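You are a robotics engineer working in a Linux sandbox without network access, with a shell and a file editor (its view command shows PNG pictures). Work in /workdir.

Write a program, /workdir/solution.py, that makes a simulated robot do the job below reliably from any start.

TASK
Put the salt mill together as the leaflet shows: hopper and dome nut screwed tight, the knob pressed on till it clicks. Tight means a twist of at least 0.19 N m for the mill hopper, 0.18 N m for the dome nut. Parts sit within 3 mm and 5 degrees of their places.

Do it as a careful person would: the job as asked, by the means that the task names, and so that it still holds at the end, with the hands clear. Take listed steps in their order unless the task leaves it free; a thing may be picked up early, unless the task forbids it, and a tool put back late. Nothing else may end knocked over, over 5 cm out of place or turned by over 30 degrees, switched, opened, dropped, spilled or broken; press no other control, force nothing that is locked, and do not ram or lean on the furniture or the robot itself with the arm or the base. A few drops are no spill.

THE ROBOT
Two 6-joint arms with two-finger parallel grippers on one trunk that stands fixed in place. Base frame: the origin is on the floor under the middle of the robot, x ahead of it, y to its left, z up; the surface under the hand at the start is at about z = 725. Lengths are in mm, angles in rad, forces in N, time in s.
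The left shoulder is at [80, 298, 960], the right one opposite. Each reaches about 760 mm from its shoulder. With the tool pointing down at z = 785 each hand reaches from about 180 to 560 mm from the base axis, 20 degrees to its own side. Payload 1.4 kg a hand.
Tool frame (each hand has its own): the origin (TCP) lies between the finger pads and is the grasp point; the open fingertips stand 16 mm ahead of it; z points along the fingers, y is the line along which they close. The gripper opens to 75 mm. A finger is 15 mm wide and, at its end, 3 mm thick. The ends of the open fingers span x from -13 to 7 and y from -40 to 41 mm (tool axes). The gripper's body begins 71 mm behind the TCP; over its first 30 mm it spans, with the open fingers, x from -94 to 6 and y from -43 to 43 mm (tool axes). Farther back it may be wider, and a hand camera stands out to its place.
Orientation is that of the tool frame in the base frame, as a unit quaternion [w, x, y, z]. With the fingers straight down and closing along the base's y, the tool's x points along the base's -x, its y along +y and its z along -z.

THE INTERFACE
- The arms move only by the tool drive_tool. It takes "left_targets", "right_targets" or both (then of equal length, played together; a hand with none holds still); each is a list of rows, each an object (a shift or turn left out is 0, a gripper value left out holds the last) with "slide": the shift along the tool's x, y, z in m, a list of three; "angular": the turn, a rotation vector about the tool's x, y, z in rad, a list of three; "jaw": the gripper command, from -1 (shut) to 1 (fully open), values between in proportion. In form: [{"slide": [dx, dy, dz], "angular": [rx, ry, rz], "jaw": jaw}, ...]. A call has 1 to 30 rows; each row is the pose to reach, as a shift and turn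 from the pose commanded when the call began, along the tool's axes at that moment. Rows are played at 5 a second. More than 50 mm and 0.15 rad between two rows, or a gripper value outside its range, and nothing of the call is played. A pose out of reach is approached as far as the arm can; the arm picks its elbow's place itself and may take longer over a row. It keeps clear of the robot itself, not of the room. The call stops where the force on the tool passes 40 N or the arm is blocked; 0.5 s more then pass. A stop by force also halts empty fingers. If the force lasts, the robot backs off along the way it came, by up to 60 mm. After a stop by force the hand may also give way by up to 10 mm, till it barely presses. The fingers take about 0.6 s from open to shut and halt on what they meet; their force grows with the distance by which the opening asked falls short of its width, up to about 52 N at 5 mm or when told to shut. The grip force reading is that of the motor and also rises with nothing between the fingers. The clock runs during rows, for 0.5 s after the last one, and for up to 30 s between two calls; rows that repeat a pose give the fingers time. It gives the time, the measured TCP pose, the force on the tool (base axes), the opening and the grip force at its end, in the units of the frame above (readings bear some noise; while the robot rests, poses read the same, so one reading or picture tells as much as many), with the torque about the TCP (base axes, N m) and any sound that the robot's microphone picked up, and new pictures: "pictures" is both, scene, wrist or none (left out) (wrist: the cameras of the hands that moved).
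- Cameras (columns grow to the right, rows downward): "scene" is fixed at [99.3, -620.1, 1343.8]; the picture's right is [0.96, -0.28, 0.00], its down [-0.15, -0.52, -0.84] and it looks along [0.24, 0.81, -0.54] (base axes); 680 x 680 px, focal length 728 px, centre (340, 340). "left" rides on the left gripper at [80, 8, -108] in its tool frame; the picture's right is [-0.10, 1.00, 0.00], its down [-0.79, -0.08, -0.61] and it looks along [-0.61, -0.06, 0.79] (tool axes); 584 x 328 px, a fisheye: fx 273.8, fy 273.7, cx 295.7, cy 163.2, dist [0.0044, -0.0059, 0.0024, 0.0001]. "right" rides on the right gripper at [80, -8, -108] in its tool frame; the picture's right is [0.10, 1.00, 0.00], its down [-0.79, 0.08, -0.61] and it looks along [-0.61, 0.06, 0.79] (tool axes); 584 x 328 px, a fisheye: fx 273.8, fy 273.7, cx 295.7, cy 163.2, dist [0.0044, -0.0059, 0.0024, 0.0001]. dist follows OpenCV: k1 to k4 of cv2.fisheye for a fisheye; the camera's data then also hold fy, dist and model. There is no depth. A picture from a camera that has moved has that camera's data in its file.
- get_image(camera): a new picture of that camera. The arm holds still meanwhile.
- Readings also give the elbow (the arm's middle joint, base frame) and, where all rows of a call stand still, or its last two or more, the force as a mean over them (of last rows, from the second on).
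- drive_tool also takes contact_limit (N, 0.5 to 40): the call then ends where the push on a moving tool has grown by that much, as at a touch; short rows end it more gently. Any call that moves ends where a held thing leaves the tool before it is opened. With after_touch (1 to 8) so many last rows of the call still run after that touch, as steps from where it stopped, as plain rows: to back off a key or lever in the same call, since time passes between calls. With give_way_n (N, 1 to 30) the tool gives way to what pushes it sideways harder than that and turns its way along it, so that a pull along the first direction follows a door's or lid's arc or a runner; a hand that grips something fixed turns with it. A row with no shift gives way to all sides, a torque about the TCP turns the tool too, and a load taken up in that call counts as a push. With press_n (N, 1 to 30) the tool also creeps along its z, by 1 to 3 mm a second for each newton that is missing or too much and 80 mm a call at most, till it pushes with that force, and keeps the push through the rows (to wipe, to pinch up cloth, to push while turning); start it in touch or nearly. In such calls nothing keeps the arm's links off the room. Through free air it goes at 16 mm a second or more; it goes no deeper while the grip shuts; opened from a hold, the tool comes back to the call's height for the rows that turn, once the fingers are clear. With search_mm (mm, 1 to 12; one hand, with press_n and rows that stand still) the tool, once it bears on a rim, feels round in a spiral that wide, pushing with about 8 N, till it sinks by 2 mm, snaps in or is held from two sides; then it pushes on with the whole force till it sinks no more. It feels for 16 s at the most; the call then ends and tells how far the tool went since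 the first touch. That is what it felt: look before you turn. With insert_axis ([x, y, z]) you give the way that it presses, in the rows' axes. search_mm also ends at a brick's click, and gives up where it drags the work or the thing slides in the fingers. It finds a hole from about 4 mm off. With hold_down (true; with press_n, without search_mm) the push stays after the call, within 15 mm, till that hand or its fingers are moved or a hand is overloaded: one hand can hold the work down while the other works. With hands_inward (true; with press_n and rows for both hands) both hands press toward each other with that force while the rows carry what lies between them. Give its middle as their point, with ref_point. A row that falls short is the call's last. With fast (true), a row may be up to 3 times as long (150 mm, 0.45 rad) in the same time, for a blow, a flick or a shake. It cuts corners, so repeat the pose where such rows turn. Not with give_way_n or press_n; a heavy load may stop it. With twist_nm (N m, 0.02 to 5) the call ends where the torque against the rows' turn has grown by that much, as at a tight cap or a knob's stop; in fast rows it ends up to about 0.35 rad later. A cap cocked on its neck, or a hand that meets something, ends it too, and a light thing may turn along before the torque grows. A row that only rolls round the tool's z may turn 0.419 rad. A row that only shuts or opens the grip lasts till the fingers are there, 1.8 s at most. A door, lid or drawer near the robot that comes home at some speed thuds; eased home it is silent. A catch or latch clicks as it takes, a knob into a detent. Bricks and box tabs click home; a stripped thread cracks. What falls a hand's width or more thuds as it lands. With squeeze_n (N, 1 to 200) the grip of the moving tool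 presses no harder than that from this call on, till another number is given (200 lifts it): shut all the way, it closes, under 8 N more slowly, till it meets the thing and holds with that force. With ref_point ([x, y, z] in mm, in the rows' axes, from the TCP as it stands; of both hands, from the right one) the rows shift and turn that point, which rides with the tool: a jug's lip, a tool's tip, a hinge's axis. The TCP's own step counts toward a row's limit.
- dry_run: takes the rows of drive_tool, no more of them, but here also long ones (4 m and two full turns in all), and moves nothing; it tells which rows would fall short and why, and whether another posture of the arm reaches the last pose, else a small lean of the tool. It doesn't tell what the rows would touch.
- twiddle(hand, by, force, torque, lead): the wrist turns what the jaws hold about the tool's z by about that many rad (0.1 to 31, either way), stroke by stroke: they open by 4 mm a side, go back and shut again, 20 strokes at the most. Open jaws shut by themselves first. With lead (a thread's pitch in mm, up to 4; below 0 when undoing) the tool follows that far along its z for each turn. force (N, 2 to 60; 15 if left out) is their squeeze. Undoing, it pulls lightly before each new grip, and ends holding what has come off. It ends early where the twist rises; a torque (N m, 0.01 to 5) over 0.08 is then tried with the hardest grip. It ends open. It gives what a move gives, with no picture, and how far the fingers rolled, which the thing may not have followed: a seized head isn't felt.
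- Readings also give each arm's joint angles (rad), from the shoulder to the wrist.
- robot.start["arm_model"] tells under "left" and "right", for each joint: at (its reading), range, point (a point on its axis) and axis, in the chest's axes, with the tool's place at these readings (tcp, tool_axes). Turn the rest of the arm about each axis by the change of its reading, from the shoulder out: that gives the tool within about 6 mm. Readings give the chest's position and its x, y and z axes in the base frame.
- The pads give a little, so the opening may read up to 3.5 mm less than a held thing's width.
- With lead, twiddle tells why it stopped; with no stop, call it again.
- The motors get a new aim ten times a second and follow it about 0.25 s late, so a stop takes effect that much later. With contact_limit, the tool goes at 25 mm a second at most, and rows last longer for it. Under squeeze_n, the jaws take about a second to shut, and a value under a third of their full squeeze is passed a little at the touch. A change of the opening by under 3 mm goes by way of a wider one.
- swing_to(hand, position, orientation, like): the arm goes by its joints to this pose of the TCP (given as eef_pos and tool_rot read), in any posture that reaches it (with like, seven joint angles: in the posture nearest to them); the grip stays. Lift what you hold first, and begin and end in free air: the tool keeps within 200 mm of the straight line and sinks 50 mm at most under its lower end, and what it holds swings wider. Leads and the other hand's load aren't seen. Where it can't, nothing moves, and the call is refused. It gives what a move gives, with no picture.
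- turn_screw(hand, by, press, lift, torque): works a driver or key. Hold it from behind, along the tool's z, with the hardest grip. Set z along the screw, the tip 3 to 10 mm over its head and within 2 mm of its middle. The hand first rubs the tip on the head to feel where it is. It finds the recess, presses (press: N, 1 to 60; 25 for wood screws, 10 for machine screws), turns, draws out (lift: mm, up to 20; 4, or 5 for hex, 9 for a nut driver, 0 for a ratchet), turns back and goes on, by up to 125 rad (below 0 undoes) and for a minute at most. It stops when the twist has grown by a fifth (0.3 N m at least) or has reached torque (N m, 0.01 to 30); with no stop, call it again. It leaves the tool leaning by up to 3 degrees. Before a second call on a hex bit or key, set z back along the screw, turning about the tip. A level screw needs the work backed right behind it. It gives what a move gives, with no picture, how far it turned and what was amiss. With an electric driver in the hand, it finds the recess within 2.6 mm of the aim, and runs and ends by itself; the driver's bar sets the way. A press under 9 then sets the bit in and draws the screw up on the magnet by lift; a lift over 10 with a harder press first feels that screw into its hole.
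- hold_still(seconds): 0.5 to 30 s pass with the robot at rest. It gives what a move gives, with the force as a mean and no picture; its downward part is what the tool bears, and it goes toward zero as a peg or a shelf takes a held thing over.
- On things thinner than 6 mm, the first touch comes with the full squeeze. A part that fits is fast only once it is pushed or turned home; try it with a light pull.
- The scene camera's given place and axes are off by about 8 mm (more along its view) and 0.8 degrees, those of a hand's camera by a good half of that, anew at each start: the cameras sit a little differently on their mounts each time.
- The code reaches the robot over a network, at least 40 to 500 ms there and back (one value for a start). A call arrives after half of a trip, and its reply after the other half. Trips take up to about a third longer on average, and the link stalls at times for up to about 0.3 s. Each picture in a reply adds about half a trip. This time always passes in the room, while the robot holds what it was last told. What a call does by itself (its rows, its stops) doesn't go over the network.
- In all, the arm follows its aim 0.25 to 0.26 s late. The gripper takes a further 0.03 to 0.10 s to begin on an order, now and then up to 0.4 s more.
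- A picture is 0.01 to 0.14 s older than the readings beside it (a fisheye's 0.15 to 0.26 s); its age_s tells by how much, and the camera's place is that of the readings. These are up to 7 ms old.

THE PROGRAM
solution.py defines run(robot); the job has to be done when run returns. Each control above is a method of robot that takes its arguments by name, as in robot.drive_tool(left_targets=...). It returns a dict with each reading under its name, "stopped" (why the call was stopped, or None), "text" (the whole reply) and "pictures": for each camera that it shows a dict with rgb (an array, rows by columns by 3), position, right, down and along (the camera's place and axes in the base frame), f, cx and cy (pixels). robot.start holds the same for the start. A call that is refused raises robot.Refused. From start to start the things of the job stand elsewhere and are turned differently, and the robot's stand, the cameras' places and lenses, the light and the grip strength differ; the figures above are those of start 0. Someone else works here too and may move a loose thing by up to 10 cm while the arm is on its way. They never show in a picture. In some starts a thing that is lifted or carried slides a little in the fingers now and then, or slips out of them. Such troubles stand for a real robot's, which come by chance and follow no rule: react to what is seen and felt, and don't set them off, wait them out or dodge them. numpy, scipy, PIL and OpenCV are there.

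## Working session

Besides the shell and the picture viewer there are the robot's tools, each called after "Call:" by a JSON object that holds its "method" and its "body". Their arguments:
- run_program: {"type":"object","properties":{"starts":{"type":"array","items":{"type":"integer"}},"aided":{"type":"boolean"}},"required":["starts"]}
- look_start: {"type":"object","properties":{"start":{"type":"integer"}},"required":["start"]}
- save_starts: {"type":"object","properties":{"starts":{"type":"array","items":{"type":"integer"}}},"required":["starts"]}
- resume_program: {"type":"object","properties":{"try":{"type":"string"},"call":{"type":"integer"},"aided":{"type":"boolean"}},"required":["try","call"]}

Start 0 reads:
time_s: 0.0
left_eef_pos: [335.6, 274.5, 1006.2]
left_tool_rot: [0.001, 0.002, 1.0, 0.002]
left_force: [0.2, 1.0, -0.3]
left_torque: [0.0, -0.04, 0.05]
left_grip_width: 75.2
left_grasp_force: 0.0
left_joint angles: [0.082, 0.188, 0.0, 1.513, 1.438, 1.574, 0.079]
left_elbow: [126.3, 296.4, 1219.0]
right_eef_pos: [258.9, -75.6, 1015.3]
right_tool_rot: [-0.004, -0.008, 1.0, 0.003]
right_force: [-1.0, 0.3, 0.2]
right_torque: [0.0, 0.02, 0.03]
right_grip_width: 75.1
right_grasp_force: 0.1
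right_joint angles: [0.742, 0.237, 0.0, 1.421, 1.485, 1.56, 0.726]
right_elbow: [119.2, -242.1, 1217.8]
chest position: [-0.1, 0.0, 960.1]
chest axes: [[1.0, 0.0, 0.0], [0.0, 1.0, 0.0], [0.0, 0.0, 1.0]]
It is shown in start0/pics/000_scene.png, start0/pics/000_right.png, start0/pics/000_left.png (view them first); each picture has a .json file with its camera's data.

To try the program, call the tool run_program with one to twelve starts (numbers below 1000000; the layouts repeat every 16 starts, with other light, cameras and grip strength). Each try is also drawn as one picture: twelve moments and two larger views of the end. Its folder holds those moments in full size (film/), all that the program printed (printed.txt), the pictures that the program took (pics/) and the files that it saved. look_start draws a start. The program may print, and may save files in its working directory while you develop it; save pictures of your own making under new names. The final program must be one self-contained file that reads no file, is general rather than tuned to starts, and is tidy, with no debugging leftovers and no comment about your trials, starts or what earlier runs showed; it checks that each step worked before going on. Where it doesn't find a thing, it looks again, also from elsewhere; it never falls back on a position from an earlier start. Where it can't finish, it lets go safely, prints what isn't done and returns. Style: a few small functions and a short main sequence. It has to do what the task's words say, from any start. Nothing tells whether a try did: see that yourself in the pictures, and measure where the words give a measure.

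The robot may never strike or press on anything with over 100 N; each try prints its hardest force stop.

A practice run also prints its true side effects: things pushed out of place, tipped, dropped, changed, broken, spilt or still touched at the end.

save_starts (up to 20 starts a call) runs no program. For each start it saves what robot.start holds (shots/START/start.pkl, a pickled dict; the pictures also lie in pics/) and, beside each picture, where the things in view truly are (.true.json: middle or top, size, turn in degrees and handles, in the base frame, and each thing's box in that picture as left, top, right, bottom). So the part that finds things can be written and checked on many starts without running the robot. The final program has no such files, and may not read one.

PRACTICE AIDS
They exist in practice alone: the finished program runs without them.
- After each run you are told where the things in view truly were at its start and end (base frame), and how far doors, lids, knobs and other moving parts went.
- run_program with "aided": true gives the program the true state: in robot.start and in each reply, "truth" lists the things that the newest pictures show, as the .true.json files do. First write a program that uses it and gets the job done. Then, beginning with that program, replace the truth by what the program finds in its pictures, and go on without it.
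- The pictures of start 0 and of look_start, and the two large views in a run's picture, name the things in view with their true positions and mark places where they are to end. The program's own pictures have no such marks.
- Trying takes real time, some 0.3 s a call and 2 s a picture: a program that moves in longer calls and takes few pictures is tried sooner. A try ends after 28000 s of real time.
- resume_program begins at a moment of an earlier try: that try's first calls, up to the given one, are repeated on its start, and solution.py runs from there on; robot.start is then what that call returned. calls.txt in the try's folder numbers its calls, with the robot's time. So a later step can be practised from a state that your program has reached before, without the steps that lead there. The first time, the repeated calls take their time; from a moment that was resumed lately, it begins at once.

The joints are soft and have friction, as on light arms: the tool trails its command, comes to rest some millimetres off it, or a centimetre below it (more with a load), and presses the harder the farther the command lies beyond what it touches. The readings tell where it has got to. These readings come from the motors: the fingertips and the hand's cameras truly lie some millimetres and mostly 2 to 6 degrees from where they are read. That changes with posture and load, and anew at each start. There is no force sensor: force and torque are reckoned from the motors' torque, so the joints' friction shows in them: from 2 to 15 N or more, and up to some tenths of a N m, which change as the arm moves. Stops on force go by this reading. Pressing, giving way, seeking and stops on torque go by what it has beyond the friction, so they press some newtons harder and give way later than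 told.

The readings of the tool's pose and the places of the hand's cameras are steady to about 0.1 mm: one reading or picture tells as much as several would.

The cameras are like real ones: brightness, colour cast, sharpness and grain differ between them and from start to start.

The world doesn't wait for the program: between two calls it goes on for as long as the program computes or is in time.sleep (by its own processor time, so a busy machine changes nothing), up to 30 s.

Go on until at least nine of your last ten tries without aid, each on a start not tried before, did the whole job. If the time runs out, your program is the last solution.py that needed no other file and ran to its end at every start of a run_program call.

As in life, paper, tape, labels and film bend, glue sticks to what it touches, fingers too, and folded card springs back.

```bash
cd /workdir; ls -laR . | head -50; for f in start0/pics/*.json; do echo $f; cat $f; echo; done; nproc; free -g; python3 -c "import cv2, numpy, scipy; print(cv2.__version__, numpy.__version__, scipy.__version__)"
```

```text
.:
total 16
drwxr-xr-x  4 agent agent 4096 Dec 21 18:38 .
drwxr-xr-x 22 root  root  4096 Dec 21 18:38 ..
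drwxr-xr-x  2 agent agent 4096 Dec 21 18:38 pics
drwxr-xr-x  3 agent agent 4096 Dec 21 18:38 start0

./pics:
total 8
drwxr-xr-x 2 agent agent 4096 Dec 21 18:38 .
drwxr-xr-x 4 agent agent 4096 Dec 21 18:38 ..

./start0:
total 12
drwxr-xr-x 3 agent agent 4096 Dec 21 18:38 .
drwxr-xr-x 4 agent agent 4096 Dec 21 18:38 ..
drwxr-xr-x 2 agent agent 4096 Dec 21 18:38 pics

./start0/pics:
total 1272
drwxr-xr-x 2 agent agent   4096 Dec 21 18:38 .
drwxr-xr-x 3 agent agent   4096 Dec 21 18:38 ..
-rw-r--r-- 1 agent agent    271 Jan  1  1970 000_left.json
-rw-r--r-- 1 agent agent 309178 Jan  1  1970 000_left.png
-rw-r--r-- 1 agent agent    272 Jan  1  1970 000_right.json
-rw-r--r-- 1 agent agent 301593 Jan  1  1970 000_right.png
-rw-r--r-- 1 agent agent    196 Jan  1  1970 000_scene.json
-rw-r--r-- 1 agent agent 667132 Jan  1  1970 000_scene.png
start0/pics/000_left.json
{"position": [256.2, 281.5, 1113.1], "right": [0.1008, 0.9949, 0.004], "down": [0.7873, -0.0823, 0.611], "along": [0.6083, -0.0585, -0.7916], "f": 273.8, "cx": 295.7, "cy": 163.2, "fy": 273.7, "dist": [0.0044, -0.0059, 0.0024, 0.0001], "model": "fisheye", "age_s": 0.185}
start0/pics/000_right.json
{"position": [180.4, -85.7, 1123.6], "right": [-0.1127, 0.9936, 0.0098], "down": [0.7922, 0.0839, 0.6043], "along": [0.5997, 0.0759, -0.7966], "f": 273.8, "cx": 295.7, "cy": 163.2, "fy": 273.7, "dist": [0.0044, -0.0059, 0.0024, 0.0001], "model": "fisheye", "age_s": 0.192}
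start0/pics/000_scene.json
{"position": [99.3, -620.1, 1343.8], "right": [0.9591, -0.2831, 0.0], "down": [-0.1538, -0.5211, -0.8395], "along": [0.2376, 0.8052, -0.5433], "f": 728.3, "cx": 340.0, "cy": 340.0, "age_s": 0.033}
2
               total        used        free      shared  buff/cache   available
Mem:               3           0           3           0           0           3
Swap:              0           0           0
4.12.0 2.3.5 1.16.1
```

View /workdir/start0/pics/000_scene.png

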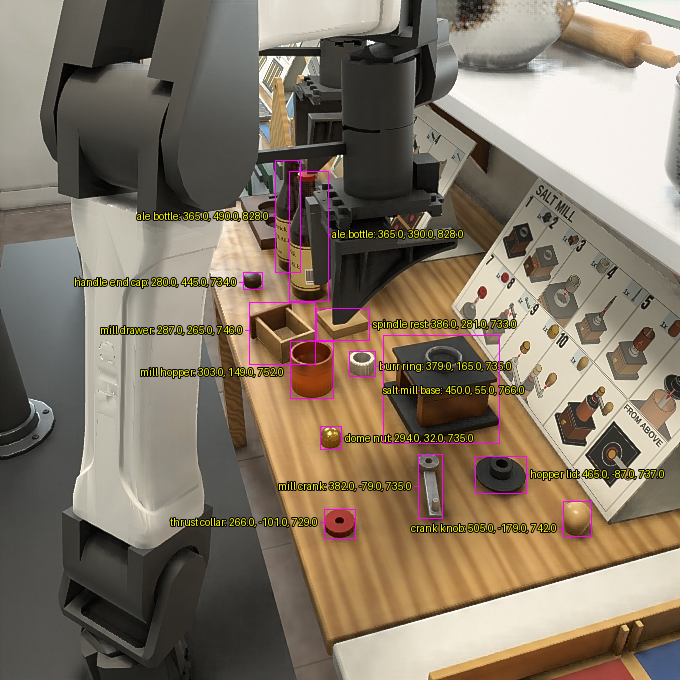

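View /workdir/start0/pics/000_right.png

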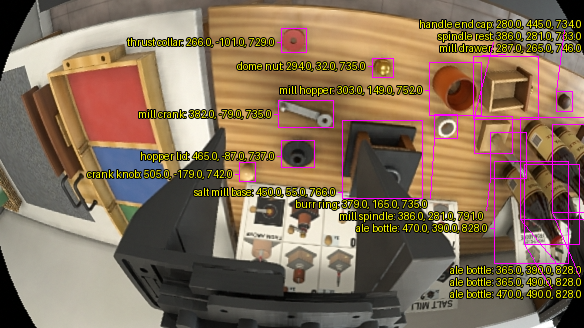

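View /workdir/start0/pics/000_left.png

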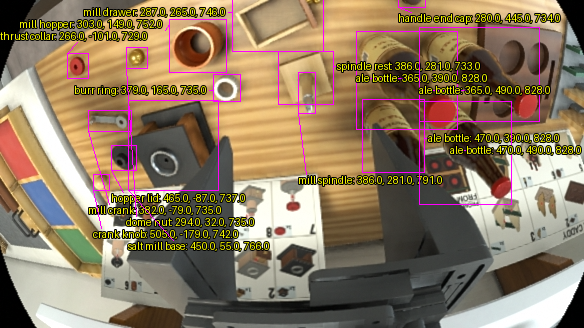

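Call:
{"method": "save_starts", "body": {"starts": [0,1,2,3,4,5,6,7,8,9,10,11,12,13,14,15]}}

```text
shots/0: start.pkl, pics/000_scene.true.json, pics/000_right.true.json, pics/000_left.true.json
shots/1: start.pkl, pics/000_scene.true.json, pics/000_right.true.json, pics/000_left.true.json
shots/2: start.pkl, pics/000_scene.true.json, pics/000_right.true.json, pics/000_left.true.json
shots/3: start.pkl, pics/000_scene.true.json, pics/000_right.true.json, pics/000_left.true.json
shots/4: start.pkl, pics/000_scene.true.json, pics/000_right.true.json, pics/000_left.true.json
shots/5: start.pkl, pics/000_scene.true.json, pics/000_right.true.json, pics/000_left.true.json
shots/6: start.pkl, pics/000_scene.true.json, pics/000_right.true.json, pics/000_left.true.json
shots/7: start.pkl, pics/000_scene.true.json, pics/000_right.true.json, pics/000_left.true.json
shots/8: start.pkl, pics/000_scene.true.json, pics/000_right.true.json, pics/000_left.true.json
shots/9: start.pkl, pics/000_scene.true.json, pics/000_right.true.json, pics/000_left.true.json
shots/10: start.pkl, pics/000_scene.true.json, pics/000_right.true.json, pics/000_left.true.json
shots/11: start.pkl, pics/000_scene.true.json, pics/000_right.true.json, pics/000_left.true.json
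shots/12: start.pkl, pics/000_scene.true.json, pics/000_right.true.json, pics/000_left.true.json
shots/13: start.pkl, pics/000_scene.true.json, pics/000_right.true.json, pics/000_left.true.json
shots/14: start.pkl, pics/000_scene.true.json, pics/000_right.true.json, pics/000_left.true.json
shots/15: start.pkl, pics/000_scene.true.json, pics/000_right.true.json, pics/000_left.true.json
```

```bash
cd /workdir; ls -R shots/0; cat shots/0/pics/000_scene.true.json; echo; python3 -c "
import pickle
d=pickle.load(open('shots/0/start.pkl','rb'))
for k,v in d.items():
    if k=='pictures':
        for c,p in v.items(): print(c,{a:(b if a!='rgb' else b.shape) for a,b in p.items()})
    else: print(k,':',v)
"
```

```text
shots/0:
pics
start.pkl

shots/0/pics:
000_left.json
000_left.png
000_left.true.json
000_right.json
000_right.png
000_right.true.json
000_scene.json
000_scene.png
000_scene.true.json
{"time_s": 0.0, "things": [{"name": "mill drawer", "centre": [287.0, 265.0, 746.0], "size": [70.0, 103.0, 42.0], "yaw": -164.0, "tilt": 0, "foot_top_z": [725.0, 767.0], "box": [249, 302, 315, 364]}, {"name": "burr ring", "centre": [379.0, 165.0, 735.0], "size": [36.0, 36.0, 20.0], "yaw": -90.0, "tilt": 0, "foot_top_z": [725.0, 745.0], "box": [349, 351, 375, 376]}, {"name": "mill spindle", "centre": [386.0, 281.0, 791.0], "size": [24.0, 24.0, 121.0], "yaw": -80.0, "tilt": 0, "foot_top_z": [731.0, 852.0]}, {"name": "hopper lid", "centre": [465.0, -87.0, 737.0], "size": [58.0, 58.0, 24.0], "yaw": -145.0, "tilt": 0, "foot_top_z": [725.0, 749.0], "box": [475, 456, 526, 493]}, {"name": "thrust collar", "centre": [266.0, -101.0, 729.0], "size": [34.0, 34.0, 9.0], "yaw": 71.0, "tilt": 0, "foot_top_z": [725.0, 734.0], "box": [324, 509, 355, 538]}, {"name": "mill crank", "centre": [382.0, -79.0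, 735.0], "size": [90.0, 25.0, 20.0], "yaw": -107.0, "tilt": 0, "foot_top_z": [725.0, 745.0], "box": [418, 454, 442, 518]}, {"name": "mill hopper", "centre": [303.0, 149.0, 752.0], "size": [58.0, 58.0, 55.0], "yaw": 112.0, "tilt": 0, "foot_top_z": [725.0, 780.0], "box": [290, 341, 333, 398]}, {"name": "dome nut", "centre": [294.0, 32.0, 735.0], "size": [26.0, 26.0, 20.0], "yaw": -20.0, "tilt": 0, "foot_top_z": [725.0, 745.0], "box": [320, 426, 341, 449]}, {"name": "crank knob", "centre": [505.0, -179.0, 742.0], "size": [29.0, 29.0, 34.0], "yaw": -73.0, "tilt": 0, "foot_top_z": [725.0, 759.0], "box": [563, 501, 591, 536]}, {"name": "ale bottle", "centre": [365.0, 390.0, 828.0], "size": [60.0, 60.0, 206.0], "yaw": -104.0, "tilt": 0, "foot_top_z": [725.0, 931.0], "box": [289, 171, 328, 301]}, {"name": "ale bottle", "centre": [470.0, 390.0, 828.0], "size": [60.0, 60.0, 206.0], "yaw": -95.0, "tilt": 0, "foot_top_z": [725.0, 931.0]}, {"name": "spindle rest", "centre": [386.0, 281.0, 733.0], "size": [60.0, 60.0, 16.0], "yaw": -80.0, "tilt": 0, "foot_top_z": [725.0, 741.0], "box": [316, 308, 369, 340]}, {"name": "ale bottle", "centre": [365.0, 490.0, 828.0], "size": [60.0, 60.0, 206.0], "yaw": -82.0, "tilt": 0, "foot_top_z": [725.0, 931.0], "box": [275, 160, 300, 272]}, {"name": "ale bottle", "centre": [470.0, 490.0, 828.0], "size": [60.0, 60.0, 206.0], "yaw": -70.0, "tilt": 0, "foot_top_z": [725.0, 931.0]}, {"name": "handle end cap", "centre": [280.0, 445.0, 734.0], "size": [30.0, 30.0, 19.0], "yaw": -90.0, "tilt": 0, "foot_top_z": [725.0, 744.0], "box": [243, 272, 262, 289]}, {"name": "salt mill base", "centre": [450.0, 55.0, 766.0], "size": [116.0, 116.0, 82.0], "yaw": -90.0, "tilt": 0, "foot_top_z": [725.0, 807.0], "box": [383, 335, 499, 443]}]}
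stopped : None
text : time_s: 0.0
left_eef_pos: [335.6, 274.5, 1006.2]
left_tool_rot: [0.001, 0.002, 1.0, 0.002]
left_force: [0.2, 1.0, -0.3]
left_torque: [0.0, -0.04, 0.05]
left_grip_width: 75.2
left_grasp_force: 0.0
left_joint angles: [0.082, 0.188, 0.0, 1.513, 1.438, 1.574, 0.079]
left_elbow: [126.3, 296.4, 1219.0]
right_eef_pos: [258.9, -75.6, 1015.3]
right_tool_rot: [-0.004, -0.008, 1.0, 0.003]
right_force: [-1.0, 0.3, 0.2]
right_torque: [0.0, 0.02, 0.03]
right_grip_width: 75.1
right_grasp_force: 0.1
right_joint angles: [0.742, 0.237, 0.0, 1.421, 1.485, 1.56, 0.726]
right_elbow: [119.2, -242.1, 1217.8]
chest position: [-0.1, 0.0, 960.1]
chest axes: [[1.0, 0.0, 0.0], [0.0, 1.0, 0.0], [0.0, 0.0, 1.0]]
time_s : 0.0
left_eef_pos : [335.6, 274.5, 1006.2]
left_tool_rot : [0.001, 0.002, 1.0, 0.002]
left_force : [0.2, 1.0, -0.3]
left_torque : [0.0, -0.04, 0.05]
left_grip_width : 75.2
left_grasp_force : 0.0
left_joint angles : [0.082, 0.188, 0.0, 1.513, 1.438, 1.574, 0.079]
left_elbow : [126.3, 296.4, 1219.0]
right_eef_pos : [258.9, -75.6, 1015.3]
right_tool_rot : [-0.004, -0.008, 1.0, 0.003]
right_force : [-1.0, 0.3, 0.2]
right_torque : [0.0, 0.02, 0.03]
right_grip_width : 75.1
right_grasp_force : 0.1
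right_joint angles : [0.742, 0.237, 0.0, 1.421, 1.485, 1.56, 0.726]
right_elbow : [119.2, -242.1, 1217.8]
chest position : [-0.1, 0.0, 960.1]
chest axes : [[1.0, 0.0, 0.0], [0.0, 1.0, 0.0], [0.0, 0.0, 1.0]]
scene {'position': array([  99.3, -620.1, 1343.8]), 'right': array([ 0.9591, -0.2831,  0.    ]), 'down': array([-0.1538, -0.5211, -0.8395]), 'along': array([ 0.2376,  0.8052, -0.5433]), 'f': 728.3, 'cx': 340.0, 'cy': 340.0, 'age_s': 0.033, 'rgb': (680, 680, 3)}
right {'position': array([ 180.4,  -85.7, 1123.6]), 'right': array([-0.1127,  0.9936,  0.0098]), 'down': array([0.7922, 0.0839, 0.6043]), 'along': array([ 0.5997,  0.0759, -0.7966]), 'f': 273.8, 'cx': 295.7, 'cy': 163.2, 'fy': 273.7, 'dist': array([ 0.0044, -0.0059,  0.0024,  0.0001]), 'model': 'fisheye', 'age_s': 0.192, 'rgb': (328, 584, 3)}
left {'position': array([ 256.2,  281.5, 1113.1]), 'right': array([0.1008, 0.9949, 0.004 ]), 'down': array([ 0.7873, -0.0823,  0.611 ]), 'along': array([ 0.6083, -0.0585, -0.7916]), 'f': 273.8, 'cx': 295.7, 'cy': 163.2, 'fy': 273.7, 'dist': array([ 0.0044, -0.0059,  0.0024,  0.0001]), 'model': 'fisheye', 'age_s': 0.185, 'rgb': (328, 584, 3)}
arm_model : {'left': {'at': [0.08133, 0.18919, 0.0, 1.51268, 1.4385, 1.57446, 0.07837], 'range': [[-2.58309, 3.01942], [-1.53589, 2.05949], [0.0, 0.0], [0.03491, 3.05433], [-1.53589, 1.53589], [0.03491, 3.10669], [-2.05949, 2.05949]], 'point': [[60.0, 300.0, -40.9], [79.9, 298.3, 0.0], [79.9, 298.3, 0.0], [129.4, 294.3, 259.3], [379.3, 273.9, 286.7], [418.8, 270.7, 212.8], [379.5, 274.1, 177.4]], 'axis': [[0.0, 0.0, -1.0], [0.0813, 0.9967, 0.0], [0.0, 0.0, 0.0], [0.0813, 0.9967, 0.0], [0.0813, 0.9967, 0.0], [0.9967, -0.0813, 0.0012], [-0.0015, -0.0035, 1.0]], 'slides': [False, False, False, False, False, False, False], 'tcp': [335.7, 274.7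, 46.4], 'tool_axes': [[-1.0, 0.003, -0.0015], [0.003, 1.0, 0.0035], [0.0015, 0.0035, -1.0]]}, 'right': {'at': [0.74176, 0.23754, 0.0, 1.4207, 1.4844, 1.55963, 0.72571], 'range': [[-2.58309, 3.01942], [-1.53589, 2.05949], [0.0, 0.0], [0.03491, 3.05433], [-1.53589, 1.53589], [0.03491, 3.10669], [-2.05949, 2.05949]], 'point': [[60.0, -300.0, -40.9], [74.7, -286.5, 0.0], [74.7, -286.5, 0.0], [120.5, -244.5, 256.6], [304.3, -76.1, 295.0], [333.4, -49.5, 221.0], [304.0, -75.9, 185.7]], 'axis': [[0.0, 0.0, 1.0], [-0.6756, 0.7373, 0.0], [0.0, 0.0, 0.0], [-0.6756, 0.7373, 0.0], [-0.6756, 0.7373, 0.0], [-0.7373, -0.6756, 0.001], [-0.0083, 0.0076, -0.9999]], 'slides': [False, False, False, False, False, False, False], 'tcp': [258.9, -75.6, 55.1], 'tool_axes': [[-0.9998, -0.016, 0.0082], [-0.0159, 0.9998, 0.0077], [-0.0083, 0.0076, -0.9999]]}}
```

```bash
cd /workdir; mkdir -p v; cat > util.py <<'E'
import pickle, json, numpy as np, cv2
def load(s): return pickle.load(open(f'/workdir/shots/{s}/start.pkl','rb'))
def truth(s):
    out={}
    for c in ('scene','left','right'):
        for t in json.load(open(f'/workdir/shots/{s}/pics/000_{c}.true.json'))['things']:
            out.setdefault(t['name'],t)
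    return out
def save(name,rgb,z=1):
    if z!=1: rgb=cv2.resize(rgb,None,fx=z,fy=z,interpolation=cv2.INTER_CUBIC)
    cv2.imwrite(f'/workdir/v/{name}.png',rgb[...,::-1])
E
python3 -c "
from util import *
for s in range(16):
    t=truth(s); d=load(s)
    print('---',s, d['left_eef_pos'], d['right_eef_pos'], d['pictures']['scene']['position'], d['chest position'])
    for k,v in t.items(): print('  ',k,v['centre'],v['size'],v['yaw'],v['tilt'],v['foot_top_z'], {a:b for a,b in v.items() if a not in ('name','centre','size','yaw','tilt','foot_top_z','box')})
ims=[load(s)['pictures']['scene']['rgb'] for s in range(16)]
for k in range(4):
    save(f'sc{k}',np.vstack([np.hstack(ims[4*k:4*k+2]),np.hstack(ims[4*k+2:4*k+4])]))
"
```

```text
--- 0 [335.6, 274.5, 1006.2] [258.9, -75.6, 1015.3] [  99.3 -620.1 1343.8] [-0.1, 0.0, 960.1]
   mill drawer [287.0, 265.0, 746.0] [70.0, 103.0, 42.0] -164.0 0 [725.0, 767.0] {}
   burr ring [379.0, 165.0, 735.0] [36.0, 36.0, 20.0] -90.0 0 [725.0, 745.0] {}
   mill spindle [386.0, 281.0, 791.0] [24.0, 24.0, 121.0] -80.0 0 [731.0, 852.0] {}
   hopper lid [465.0, -87.0, 737.0] [58.0, 58.0, 24.0] -145.0 0 [725.0, 749.0] {}
   thrust collar [266.0, -101.0, 729.0] [34.0, 34.0, 9.0] 71.0 0 [725.0, 734.0] {}
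   mill crank [382.0, -79.0, 735.0] [90.0, 25.0, 20.0] -107.0 0 [725.0, 745.0] {}
   mill hopper [303.0, 149.0, 752.0] [58.0, 58.0, 55.0] 112.0 0 [725.0, 780.0] {}
   dome nut [294.0, 32.0, 735.0] [26.0, 26.0, 20.0] -20.0 0 [725.0, 745.0] {}
   crank knob [505.0, -179.0, 742.0] [29.0, 29.0, 34.0] -73.0 0 [725.0, 759.0] {}
   ale bottle [365.0, 390.0, 828.0] [60.0, 60.0, 206.0] -104.0 0 [725.0, 931.0] {}
   spindle rest [386.0, 281.0, 733.0] [60.0, 60.0, 16.0] -80.0 0 [725.0, 741.0] {}
   handle end cap [280.0, 445.0, 734.0] [30.0, 30.0, 19.0] -90.0 0 [725.0, 744.0] {}
   salt mill base [450.0, 55.0, 766.0] [116.0, 116.0, 82.0] -90.0 0 [725.0, 807.0] {}
--- 1 [294.7, 159.5, 1001.9] [259.2, -82.2, 1013.8] [  34.8 -917.5 1573.4] [0.2, -0.1, 960.0]
   mill drawer [468.0, 88.0, 746.0] [70.0, 103.0, 42.0] 14.0 0 [725.0, 767.0] {}
   burr ring [552.0, 51.0, 735.0] [36.0, 36.0, 20.0] -93.0 0 [725.0, 745.0] {}
   mill spindle [568.0, 190.0, 791.0] [24.0, 24.0, 121.0] -101.0 0 [731.0, 852.0] {}
   hopper lid [365.0, 41.0, 737.0] [58.0, 58.0, 24.0] 8.0 0 [725.0, 749.0] {}
   thrust collar [461.0, -284.0, 729.0] [34.0, 34.0, 9.0] 138.0 0 [725.0, 734.0] {}
   mill crank [453.0, -217.0, 735.0] [90.0, 25.0, 20.0] -172.0 0 [725.0, 745.0] {}
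   mill hopper [373.0, 249.0, 752.0] [58.0, 58.0, 55.0] -93.0 0 [725.0, 780.0] {}
   dome nut [354.0, -151.0, 735.0] [26.0, 26.0, 20.0] 80.0 0 [725.0, 745.0] {}
   crank knob [424.0, -43.0, 742.0] [29.0, 29.0, 34.0] 160.0 0 [725.0, 759.0] {}
   ale bottle [465.0, 290.0, 828.0] [60.0, 60.0, 206.0] -104.0 0 [725.0, 931.0] {}
   handle end cap [380.0, 345.0, 734.0] [30.0, 30.0, 19.0] -90.0 0 [725.0, 744.0] {}
   spindle rest [568.0, 190.0, 733.0] [60.0, 60.0, 16.0] -101.0 0 [725.0, 741.0] {}
   salt mill base [550.0, -45.0, 766.0] [116.0, 116.0, 82.0] -90.0 0 [725.0, 807.0] {}
--- 2 [253.7, 471.8, 965.3] [313.6, -105.9, 968.0] [ 114.3 -840.4 1521.9] [0.2, 0.0, 960.0]
   mill drawer [452.0, 102.0, 746.0] [70.0, 103.0, 42.0] -83.0 0 [725.0, 767.0] {}
   burr ring [579.0, 133.0, 735.0] [36.0, 36.0, 20.0] -91.0 0 [725.0, 745.0] {}
   mill spindle [609.0, 238.0, 791.0] [24.0, 24.0, 121.0] -102.0 0 [731.0, 852.0] {}
   hopper lid [620.0, -117.0, 737.0] [58.0, 58.0, 24.0] -18.0 0 [725.0, 749.0] {}
   thrust collar [441.0, -67.0, 729.0] [34.0, 34.0, 9.0] 90.0 0 [725.0, 734.0] {}
   mill crank [522.0, -156.0, 735.0] [90.0, 25.0, 20.0] 13.0 0 [725.0, 745.0] {}
   mill hopper [399.0, 5.0, 752.0] [58.0, 58.0, 55.0] 120.0 0 [725.0, 780.0] {}
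   dome nut [508.0, 209.0, 735.0] [26.0, 26.0, 20.0] 42.0 0 [725.0, 745.0] {}
   crank knob [417.0, -143.0, 742.0] [29.0, 29.0, 34.0] -131.0 0 [725.0, 759.0] {}
   handle end cap [430.0, 395.0, 734.0] [30.0, 30.0, 19.0] -90.0 0 [725.0, 744.0] {}
   ale bottle [515.0, 440.0, 828.0] [60.0, 60.0, 206.0] -82.0 0 [725.0, 931.0] {}
   salt mill base [600.0, 5.0, 766.0] [116.0, 116.0, 82.0] -90.0 0 [725.0, 807.0] {}
   caddy base [565.0, 615.0, 736.0] [200.0, 190.0, 22.0] -90.0 0 [725.0, 747.0] {}
--- 3 [249.5, 475.4, 965.1] [246.3, -113.2, 1020.8] [ 160.6  223.3 1775.1] [0.1, 0.1, 960.0]
   mill drawer [377.0, 130.0, 746.0] [70.0, 103.0, 42.0] -90.0 0 [725.0, 767.0] {}
   burr ring [521.0, 164.0, 735.0] [36.0, 36.0, 20.0] -93.0 0 [725.0, 745.0] {}
   mill spindle [442.0, 223.0, 791.0] [24.0, 24.0, 121.0] -79.0 0 [731.0, 852.0] {}
   hopper lid [363.0, -94.0, 737.0] [58.0, 58.0, 24.0] -114.0 0 [725.0, 749.0] {}
   thrust collar [537.0, -201.0, 729.0] [34.0, 34.0, 9.0] -24.0 0 [725.0, 734.0] {}
   mill crank [426.0, -209.0, 735.0] [90.0, 25.0, 20.0] 19.0 0 [725.0, 745.0] {}
   mill hopper [354.0, 215.0, 752.0] [58.0, 58.0, 55.0] 5.0 0 [725.0, 780.0] {}
   dome nut [304.0, 60.0, 735.0] [26.0, 26.0, 20.0] -65.0 0 [725.0, 745.0] {}
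   crank knob [326.0, -189.0, 742.0] [29.0, 29.0, 34.0] -23.0 0 [725.0, 759.0] {}
   ale bottle [415.0, 440.0, 828.0] [60.0, 60.0, 206.0] -82.0 0 [725.0, 931.0] {}
   handle end cap [330.0, 395.0, 734.0] [30.0, 30.0, 19.0] -90.0 0 [725.0, 744.0] {}
   caddy base [465.0, 615.0, 736.0] [200.0, 190.0, 22.0] -90.0 0 [725.0, 747.0] {}
   salt mill base [500.0, 5.0, 766.0] [116.0, 116.0, 82.0] -90.0 0 [725.0, 807.0] {}
--- 4 [259.3, 300.9, 1009.0] [269.0, 1.9, 994.1] [ 264.7  868.  1329.7] [0.0, 0.1, 960.1]
   mill drawer [366.0, 278.0, 746.0] [70.0, 103.0, 42.0] -38.0 0 [725.0, 767.0] {}
   burr ring [540.0, 279.0, 735.0] [36.0, 36.0, 20.0] -92.0 0 [725.0, 745.0] {}
   mill spindle [523.0, 370.0, 791.0] [24.0, 24.0, 121.0] -101.0 0 [731.0, 852.0] {}
   hopper lid [366.0, 82.0, 737.0] [58.0, 58.0, 24.0] -85.0 0 [725.0, 749.0] {}
   thrust collar [366.0, 157.0, 729.0] [34.0, 34.0, 9.0] -31.0 0 [725.0, 734.0] {}
   mill crank [444.0, -3.0, 735.0] [90.0, 25.0, 20.0] -110.0 0 [725.0, 745.0] {}
   mill hopper [412.0, 396.0, 752.0] [58.0, 58.0, 55.0] -6.0 0 [725.0, 780.0] {}
   dome nut [319.0, -75.0, 735.0] [26.0, 26.0, 20.0] -70.0 0 [725.0, 745.0] {}
   crank knob [383.0, -38.0, 742.0] [29.0, 29.0, 34.0] 114.0 0 [725.0, 759.0] {}
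   ale bottle [415.0, 490.0, 828.0] [60.0, 60.0, 206.0] -104.0 0 [725.0, 931.0] {}
   salt mill base [500.0, 155.0, 766.0] [116.0, 116.0, 82.0] -90.0 0 [725.0, 807.0] {}
   handle end cap [330.0, 545.0, 734.0] [30.0, 30.0, 19.0] -90.0 0 [725.0, 744.0] {}
   spindle rest [523.0, 370.0, 733.0] [60.0, 60.0, 16.0] -101.0 0 [725.0, 741.0] {}
--- 5 [250.9, 478.7, 992.3] [316.3, -103.9, 968.2] [ 148.3  576.2 1618.9] [0.0, -0.1, 960.1]
   mill drawer [346.0, 32.0, 746.0] [70.0, 103.0, 42.0] 83.0 0 [725.0, 767.0] {}
   burr ring [527.0, 161.0, 735.0] [36.0, 36.0, 20.0] -86.0 0 [725.0, 745.0] {}
   mill spindle [406.0, 151.0, 791.0] [24.0, 24.0, 121.0] -91.0 0 [731.0, 852.0] {}
   hopper lid [492.0, -139.0, 737.0] [58.0, 58.0, 24.0] -62.0 0 [725.0, 749.0] {}
   thrust collar [374.0, -248.0, 729.0] [34.0, 34.0, 9.0] -37.0 0 [725.0, 734.0] {}
   mill crank [423.0, -163.0, 735.0] [90.0, 25.0, 20.0] 90.0 0 [725.0, 745.0] {}
   mill hopper [317.0, 297.0, 752.0] [58.0, 58.0, 55.0] 6.0 0 [725.0, 780.0] {}
   dome nut [335.0, -171.0, 735.0] [26.0, 26.0, 20.0] 54.0 0 [725.0, 745.0] {}
   crank knob [385.0, -69.0, 742.0] [29.0, 29.0, 34.0] -133.0 0 [725.0, 759.0] {}
   ale bottle [415.0, 440.0, 828.0] [60.0, 60.0, 206.0] -82.0 0 [725.0, 931.0] {}
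   handle end cap [330.0, 395.0, 734.0] [30.0, 30.0, 19.0] -90.0 0 [725.0, 744.0] {}
   salt mill base [500.0, 5.0, 766.0] [116.0, 116.0, 82.0] -90.0 0 [725.0, 807.0] {}
   caddy base [465.0, 615.0, 736.0] [200.0, 190.0, 22.0] -90.0 0 [725.0, 747.0] {}
--- 6 [317.4, 100.5, 969.7] [253.7, -470.7, 1020.9] [ 162.9 -306.9 1715.2] [0.1, 0.0, 959.8]
   mill drawer [474.0, 154.0, 746.0] [70.0, 103.0, 42.0] 38.0 0 [725.0, 767.0] {}
   burr ring [656.0, 101.0, 735.0] [36.0, 36.0, 20.0] -76.0 0 [725.0, 745.0] {}
   mill spindle [618.0, 200.0, 791.0] [24.0, 24.0, 121.0] -117.0 0 [731.0, 852.0] {}
   hopper lid [570.0, -121.0, 737.0] [58.0, 58.0, 24.0] 149.0 0 [725.0, 749.0] {}
   thrust collar [422.0, -192.0, 729.0] [34.0, 34.0, 9.0] -13.0 0 [725.0, 734.0] {}
   mill crank [467.0, 45.0, 735.0] [90.0, 25.0, 20.0] -23.0 0 [725.0, 745.0] {}
   mill hopper [471.0, -74.0, 752.0] [58.0, 58.0, 55.0] -52.0 0 [725.0, 780.0] {}
   dome nut [517.0, -204.0, 735.0] [26.0, 26.0, 20.0] 142.0 0 [725.0, 745.0] {}
   crank knob [460.0, -248.0, 742.0] [29.0, 29.0, 34.0] 12.0 0 [725.0, 759.0] {}
   ale bottle [515.0, 340.0, 828.0] [60.0, 60.0, 206.0] -104.0 0 [725.0, 931.0] {}
   salt mill base [600.0, 5.0, 766.0] [116.0, 116.0, 82.0] -90.0 0 [725.0, 807.0] {}
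   handle end cap [430.0, 395.0, 734.0] [30.0, 30.0, 19.0] -90.0 0 [725.0, 744.0] {}
   spindle rest [618.0, 200.0, 733.0] [60.0, 60.0, 16.0] -117.0 0 [725.0, 741.0] {}
--- 7 [282.2, 175.8, 1014.4] [260.8, -69.2, 968.2] [ -15.4  910.5 1635.3] [-0.0, 0.1, 960.1]
   mill drawer [353.0, 148.0, 746.0] [70.0, 103.0, 42.0] -104.0 0 [725.0, 767.0] {}
   burr ring [480.0, 157.0, 735.0] [36.0, 36.0, 20.0] -116.0 0 [725.0, 745.0] {}
   mill spindle [471.0, 279.0, 791.0] [24.0, 24.0, 121.0] -66.0 0 [731.0, 852.0] {}
   hopper lid [437.0, -97.0, 737.0] [58.0, 58.0, 24.0] -34.0 0 [725.0, 749.0] {}
   thrust collar [308.0, -45.0, 729.0] [34.0, 34.0, 9.0] -139.0 0 [725.0, 734.0] {}
   mill crank [371.0, 50.0, 735.0] [90.0, 25.0, 20.0] 25.0 0 [725.0, 745.0] {}
   mill hopper [386.0, 291.0, 752.0] [58.0, 58.0, 55.0] -179.0 0 [725.0, 780.0] {}
   dome nut [296.0, 231.0, 735.0] [26.0, 26.0, 20.0] -178.0 0 [725.0, 745.0] {}
   crank knob [314.0, -159.0, 742.0] [29.0, 29.0, 34.0] -62.0 0 [725.0, 759.0] {}
   ale bottle [415.0, 390.0, 828.0] [60.0, 60.0, 206.0] -104.0 0 [725.0, 931.0] {}
   salt mill base [500.0, 55.0, 766.0] [116.0, 116.0, 82.0] -90.0 0 [725.0, 807.0] {}
   spindle rest [471.0, 279.0, 733.0] [60.0, 60.0, 16.0] -66.0 0 [725.0, 741.0] {}
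   handle end cap [330.0, 445.0, 734.0] [30.0, 30.0, 19.0] -90.0 0 [725.0, 744.0] {}
--- 8 [293.0, 159.7, 1009.9] [318.3, -96.8, 968.7] [  70.  -324.6 1997. ] [-0.0, -0.0, 960.0]
   mill drawer [341.0, 108.0, 746.0] [70.0, 103.0, 42.0] -87.0 0 [725.0, 767.0] {}
   burr ring [510.0, 104.0, 735.0] [36.0, 36.0, 20.0] -103.0 0 [725.0, 745.0] {}
   mill spindle [473.0, 211.0, 791.0] [24.0, 24.0, 121.0] -92.0 0 [731.0, 852.0] {}
   hopper lid [294.0, -6.0, 737.0] [58.0, 58.0, 24.0] -170.0 0 [725.0, 749.0] {}
   thrust collar [412.0, -202.0, 729.0] [34.0, 34.0, 9.0] -2.0 0 [725.0, 734.0] {}
   mill crank [366.0, -131.0, 735.0] [90.0, 25.0, 20.0] 26.0 0 [725.0, 745.0] {}
   mill hopper [333.0, 275.0, 752.0] [58.0, 58.0, 55.0] -178.0 0 [725.0, 780.0] {}
   dome nut [541.0, -111.0, 735.0] [26.0, 26.0, 20.0] 78.0 0 [725.0, 745.0] {}
   crank knob [362.0, 30.0, 742.0] [29.0, 29.0, 34.0] 111.0 0 [725.0, 759.0] {}
   ale bottle [415.0, 340.0, 828.0] [60.0, 60.0, 206.0] -104.0 0 [725.0, 931.0] {}
   salt mill base [500.0, 5.0, 766.0] [116.0, 116.0, 82.0] -90.0 0 [725.0, 807.0] {}
   spindle rest [473.0, 211.0, 733.0] [60.0, 60.0, 16.0] -92.0 0 [725.0, 741.0] {}
   handle end cap [330.0, 395.0, 734.0] [30.0, 30.0, 19.0] -90.0 0 [725.0, 744.0] {}
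   leaflet [667.0, -21.0, 830.0] [460.0, 160.0, 209.0] -86.0 0 [725.0, 934.0] {}
--- 9 [344.5, 289.9, 967.6] [295.3, -404.3, 965.2] [ -42.2 -310.7 2066.4] [-0.0, 0.0, 959.9]
   mill drawer [369.0, 106.0, 746.0] [70.0, 103.0, 42.0] 82.0 0 [725.0, 767.0] {}
   burr ring [537.0, 215.0, 735.0] [36.0, 36.0, 20.0] -85.0 0 [725.0, 745.0] {}
   mill spindle [515.0, 310.0, 791.0] [24.0, 24.0, 121.0] -68.0 0 [731.0, 852.0] {}
   hopper lid [435.0, -4.0, 737.0] [58.0, 58.0, 24.0] -106.0 0 [725.0, 749.0] {}
   thrust collar [539.0, -77.0, 729.0] [34.0, 34.0, 9.0] 77.0 0 [725.0, 734.0] {}
   mill crank [441.0, -94.0, 735.0] [90.0, 25.0, 20.0] 150.0 0 [725.0, 745.0] {}
   mill hopper [423.0, 242.0, 752.0] [58.0, 58.0, 55.0] 90.0 0 [725.0, 780.0] {}
   dome nut [368.0, 25.0, 735.0] [26.0, 26.0, 20.0] -76.0 0 [725.0, 745.0] {}
   crank knob [317.0, 15.0, 742.0] [29.0, 29.0, 34.0] -73.0 0 [725.0, 759.0] {}
   ale bottle [415.0, 440.0, 828.0] [60.0, 60.0, 206.0] -104.0 0 [725.0, 931.0] {}
   spindle rest [515.0, 310.0, 733.0] [60.0, 60.0, 16.0] -68.0 0 [725.0, 741.0] {}
   handle end cap [330.0, 495.0, 734.0] [30.0, 30.0, 19.0] -90.0 0 [725.0, 744.0] {}
   salt mill base [500.0, 105.0, 766.0] [116.0, 116.0, 82.0] -90.0 0 [725.0, 807.0] {}
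--- 10 [287.0, 273.1, 1021.1] [297.7, -398.8, 965.8] [ -12.4 -377.6 1612.2] [-0.0, 0.0, 960.0]
   mill drawer [351.0, 113.0, 746.0] [70.0, 103.0, 42.0] 73.0 0 [725.0, 767.0] {}
   burr ring [480.0, 230.0, 735.0] [36.0, 36.0, 20.0] -69.0 0 [725.0, 745.0] {}
   mill spindle [525.0, 314.0, 791.0] [24.0, 24.0, 121.0] -82.0 0 [731.0, 852.0] {}
   hopper lid [403.0, -1.0, 737.0] [58.0, 58.0, 24.0] -88.0 0 [725.0, 749.0] {}
   thrust collar [508.0, -21.0, 729.0] [34.0, 34.0, 9.0] -21.0 0 [725.0, 734.0] {}
   mill crank [427.0, -74.0, 735.0] [90.0, 25.0, 20.0] 2.0 0 [725.0, 745.0] {}
   mill hopper [372.0, 343.0, 752.0] [58.0, 58.0, 55.0] 115.0 0 [725.0, 780.0] {}
   dome nut [340.0, 16.0, 735.0] [26.0, 26.0, 20.0] 13.0 0 [725.0, 745.0] {}
   crank knob [311.0, -113.0, 742.0] [29.0, 29.0, 34.0] 147.0 0 [725.0, 759.0] {}
   ale bottle [415.0, 440.0, 828.0] [60.0, 60.0, 206.0] -104.0 0 [725.0, 931.0] {}
   handle end cap [330.0, 495.0, 734.0] [30.0, 30.0, 19.0] -90.0 0 [725.0, 744.0] {}
   linen tray [598.0, -387.0, 762.0] [238.0, 584.0, 45.0] -90.0 0 [740.0, 785.0] {}
   spindle rest [525.0, 314.0, 733.0] [60.0, 60.0, 16.0] -82.0 0 [725.0, 741.0] {}
   salt mill base [500.0, 105.0, 766.0] [116.0, 116.0, 82.0] -90.0 0 [725.0, 807.0] {}
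--- 11 [322.0, 95.6, 967.7] [295.5, -152.9, 987.9] [ -20.6 -832.1 1039.9] [0.2, 0.0, 959.9]
   mill drawer [352.0, 90.0, 746.0] [70.0, 103.0, 42.0] -93.0 0 [725.0, 767.0] {}
   burr ring [482.0, 71.0, 735.0] [36.0, 36.0, 20.0] -81.0 0 [725.0, 745.0] {}
   mill spindle [463.0, 146.0, 791.0] [24.0, 24.0, 121.0] -75.0 0 [731.0, 852.0] {}
   hopper lid [445.0, -221.0, 737.0] [58.0, 58.0, 24.0] 61.0 0 [725.0, 749.0] {}
   thrust collar [454.0, -302.0, 729.0] [34.0, 34.0, 9.0] -123.0 0 [725.0, 734.0] {}
   mill crank [336.0, -195.0, 735.0] [90.0, 25.0, 20.0] 86.0 0 [725.0, 745.0] {}
   mill hopper [247.0, -127.0, 752.0] [58.0, 58.0, 55.0] 99.0 0 [725.0, 780.0] {}
   dome nut [280.0, -244.0, 735.0] [26.0, 26.0, 20.0] -101.0 0 [725.0, 745.0] {}
   crank knob [310.0, -33.0, 742.0] [29.0, 29.0, 34.0] 45.0 0 [725.0, 759.0] {}
   ale bottle [365.0, 290.0, 828.0] [60.0, 60.0, 206.0] -104.0 0 [725.0, 931.0] {}
   spindle rest [463.0, 146.0, 733.0] [60.0, 60.0, 16.0] -75.0 0 [725.0, 741.0] {}
   salt mill base [450.0, -45.0, 766.0] [116.0, 116.0, 82.0] -90.0 0 [725.0, 807.0] {}
   handle end cap [280.0, 345.0, 734.0] [30.0, 30.0, 19.0] -90.0 0 [725.0, 744.0] {}
--- 12 [306.2, 132.7, 968.3] [319.8, -89.0, 968.5] [ 113.5 -683.7 1345.6] [-0.1, 0.1, 959.9]
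   mill drawer [425.0, 193.0, 746.0] [70.0, 103.0, 42.0] -53.0 0 [725.0, 767.0] {}
   burr ring [613.0, 127.0, 735.0] [36.0, 36.0, 20.0] -86.0 0 [725.0, 745.0] {}
   mill spindle [540.0, 202.0, 791.0] [24.0, 24.0, 121.0] -99.0 0 [731.0, 852.0] {}
   hopper lid [397.0, -228.0, 737.0] [58.0, 58.0, 24.0] 147.0 0 [725.0, 749.0] {}
   thrust collar [400.0, -145.0, 729.0] [34.0, 34.0, 9.0] 134.0 0 [725.0, 734.0] {}
   mill crank [479.0, -212.0, 735.0] [90.0, 25.0, 20.0] -79.0 0 [725.0, 745.0] {}
   mill hopper [372.0, -60.0, 752.0] [58.0, 58.0, 55.0] -168.0 0 [725.0, 780.0] {}
   dome nut [609.0, -132.0, 735.0] [26.0, 26.0, 20.0] -124.0 0 [725.0, 745.0] {}
   crank knob [389.0, 59.0, 742.0] [29.0, 29.0, 34.0] -30.0 0 [725.0, 759.0] {}
   ale bottle [465.0, 340.0, 828.0] [60.0, 60.0, 206.0] -104.0 0 [725.0, 931.0] {}
   salt mill base [550.0, 5.0, 766.0] [116.0, 116.0, 82.0] -90.0 0 [725.0, 807.0] {}
   spindle rest [540.0, 202.0, 733.0] [60.0, 60.0, 16.0] -99.0 0 [725.0, 741.0] {}
   handle end cap [380.0, 395.0, 734.0] [30.0, 30.0, 19.0] -90.0 0 [725.0, 744.0] {}
--- 13 [329.0, 267.7, 968.1] [269.7, -25.8, 967.9] [ -63.4  104.  2011.3] [-0.0, 0.1, 960.1]
   mill drawer [293.0, 133.0, 746.0] [70.0, 103.0, 42.0] 92.0 0 [725.0, 767.0] {}
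   burr ring [483.0, 190.0, 735.0] [36.0, 36.0, 20.0] -102.0 0 [725.0, 745.0] {}
   mill spindle [398.0, 204.0, 791.0] [24.0, 24.0, 121.0] -84.0 0 [731.0, 852.0] {}
   hopper lid [321.0, 46.0, 737.0] [58.0, 58.0, 24.0] 102.0 0 [725.0, 749.0] {}
   thrust collar [255.0, -44.0, 729.0] [34.0, 34.0, 9.0] -157.0 0 [725.0, 734.0] {}
   mill crank [461.0, -47.0, 735.0] [90.0, 25.0, 20.0] -18.0 0 [725.0, 745.0] {}
   mill hopper [347.0, 299.0, 752.0] [58.0, 58.0, 55.0] -125.0 0 [725.0, 780.0] {}
   dome nut [286.0, -149.0, 735.0] [26.0, 26.0, 20.0] -94.0 0 [725.0, 745.0] {}
   crank knob [347.0, -70.0, 742.0] [29.0, 29.0, 34.0] 143.0 0 [725.0, 759.0] {}
   ale bottle [365.0, 390.0, 828.0] [60.0, 60.0, 206.0] -104.0 0 [725.0, 931.0] {}
   spindle rest [398.0, 204.0, 733.0] [60.0, 60.0, 16.0] -84.0 0 [725.0, 741.0] {}
   salt mill base [450.0, 55.0, 766.0] [116.0, 116.0, 82.0] -90.0 0 [725.0, 807.0] {}
   handle end cap [280.0, 445.0, 734.0] [30.0, 30.0, 19.0] -90.0 0 [725.0, 744.0] {}
--- 14 [327.6, 223.2, 967.9] [295.7, -408.5, 998.2] [ 106.7  -15.9 1719.5] [-0.2, -0.0, 960.1]
   mill drawer [420.0, 157.0, 746.0] [70.0, 103.0, 42.0] -168.0 0 [725.0, 767.0] {}
   burr ring [581.0, 158.0, 735.0] [36.0, 36.0, 20.0] -103.0 0 [725.0, 745.0] {}
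   mill spindle [560.0, 256.0, 791.0] [24.0, 24.0, 121.0] -105.0 0 [731.0, 852.0] {}
   hopper lid [461.0, -65.0, 737.0] [58.0, 58.0, 24.0] 34.0 0 [725.0, 749.0] {}
   thrust collar [578.0, -80.0, 729.0] [34.0, 34.0, 9.0] 135.0 0 [725.0, 734.0] {}
   mill crank [441.0, -164.0, 735.0] [90.0, 25.0, 20.0] 1.0 0 [725.0, 745.0] {}
   mill hopper [432.0, 307.0, 752.0] [58.0, 58.0, 55.0] 177.0 0 [725.0, 780.0] {}
   dome nut [385.0, -63.0, 735.0] [26.0, 26.0, 20.0] 47.0 0 [725.0, 745.0] {}
   crank knob [432.0, 50.0, 742.0] [29.0, 29.0, 34.0] 76.0 0 [725.0, 759.0] {}
   ale bottle [465.0, 390.0, 828.0] [60.0, 60.0, 206.0] -104.0 0 [725.0, 931.0] {}
   handle end cap [380.0, 445.0, 734.0] [30.0, 30.0, 19.0] -90.0 0 [725.0, 744.0] {}
   spindle rest [560.0, 256.0, 733.0] [60.0, 60.0, 16.0] -105.0 0 [725.0, 741.0] {}
   salt mill base [550.0, 55.0, 766.0] [116.0, 116.0, 82.0] -90.0 0 [725.0, 807.0] {}
--- 15 [341.7, 197.7, 967.4] [263.7, -72.0, 967.5] [ 237.5  681.8 1445.3] [0.1, 0.1, 959.9]
   mill drawer [298.0, 129.0, 746.0] [70.0, 103.0, 42.0] -89.0 0 [725.0, 767.0] {}
   burr ring [492.0, 116.0, 735.0] [36.0, 36.0, 20.0] -122.0 0 [725.0, 745.0] {}
   mill spindle [400.0, 236.0, 791.0] [24.0, 24.0, 121.0] -129.0 0 [731.0, 852.0] {}
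   hopper lid [406.0, -145.0, 737.0] [58.0, 58.0, 24.0] -28.0 0 [725.0, 749.0] {}
   thrust collar [289.0, -228.0, 729.0] [34.0, 34.0, 9.0] 53.0 0 [725.0, 734.0] {}
   mill crank [318.0, -7.0, 735.0] [90.0, 25.0, 20.0] 146.0 0 [725.0, 745.0] {}
   mill hopper [298.0, 216.0, 752.0] [58.0, 58.0, 55.0] 103.0 0 [725.0, 780.0] {}
   dome nut [294.0, -164.0, 735.0] [26.0, 26.0, 20.0] -45.0 0 [725.0, 745.0] {}
   crank knob [295.0, -99.0, 742.0] [29.0, 29.0, 34.0] -41.0 0 [725.0, 759.0] {}
   ale bottle [365.0, 340.0, 828.0] [60.0, 60.0, 206.0] -104.0 0 [725.0, 931.0] {}
   spindle rest [400.0, 236.0, 733.0] [60.0, 60.0, 16.0] -129.0 0 [725.0, 741.0] {}
   salt mill base [450.0, 5.0, 766.0] [116.0, 116.0, 82.0] -90.0 0 [725.0, 807.0] {}
   handle end cap [280.0, 395.0, 734.0] [30.0, 30.0, 19.0] -90.0 0 [725.0, 744.0] {}
```

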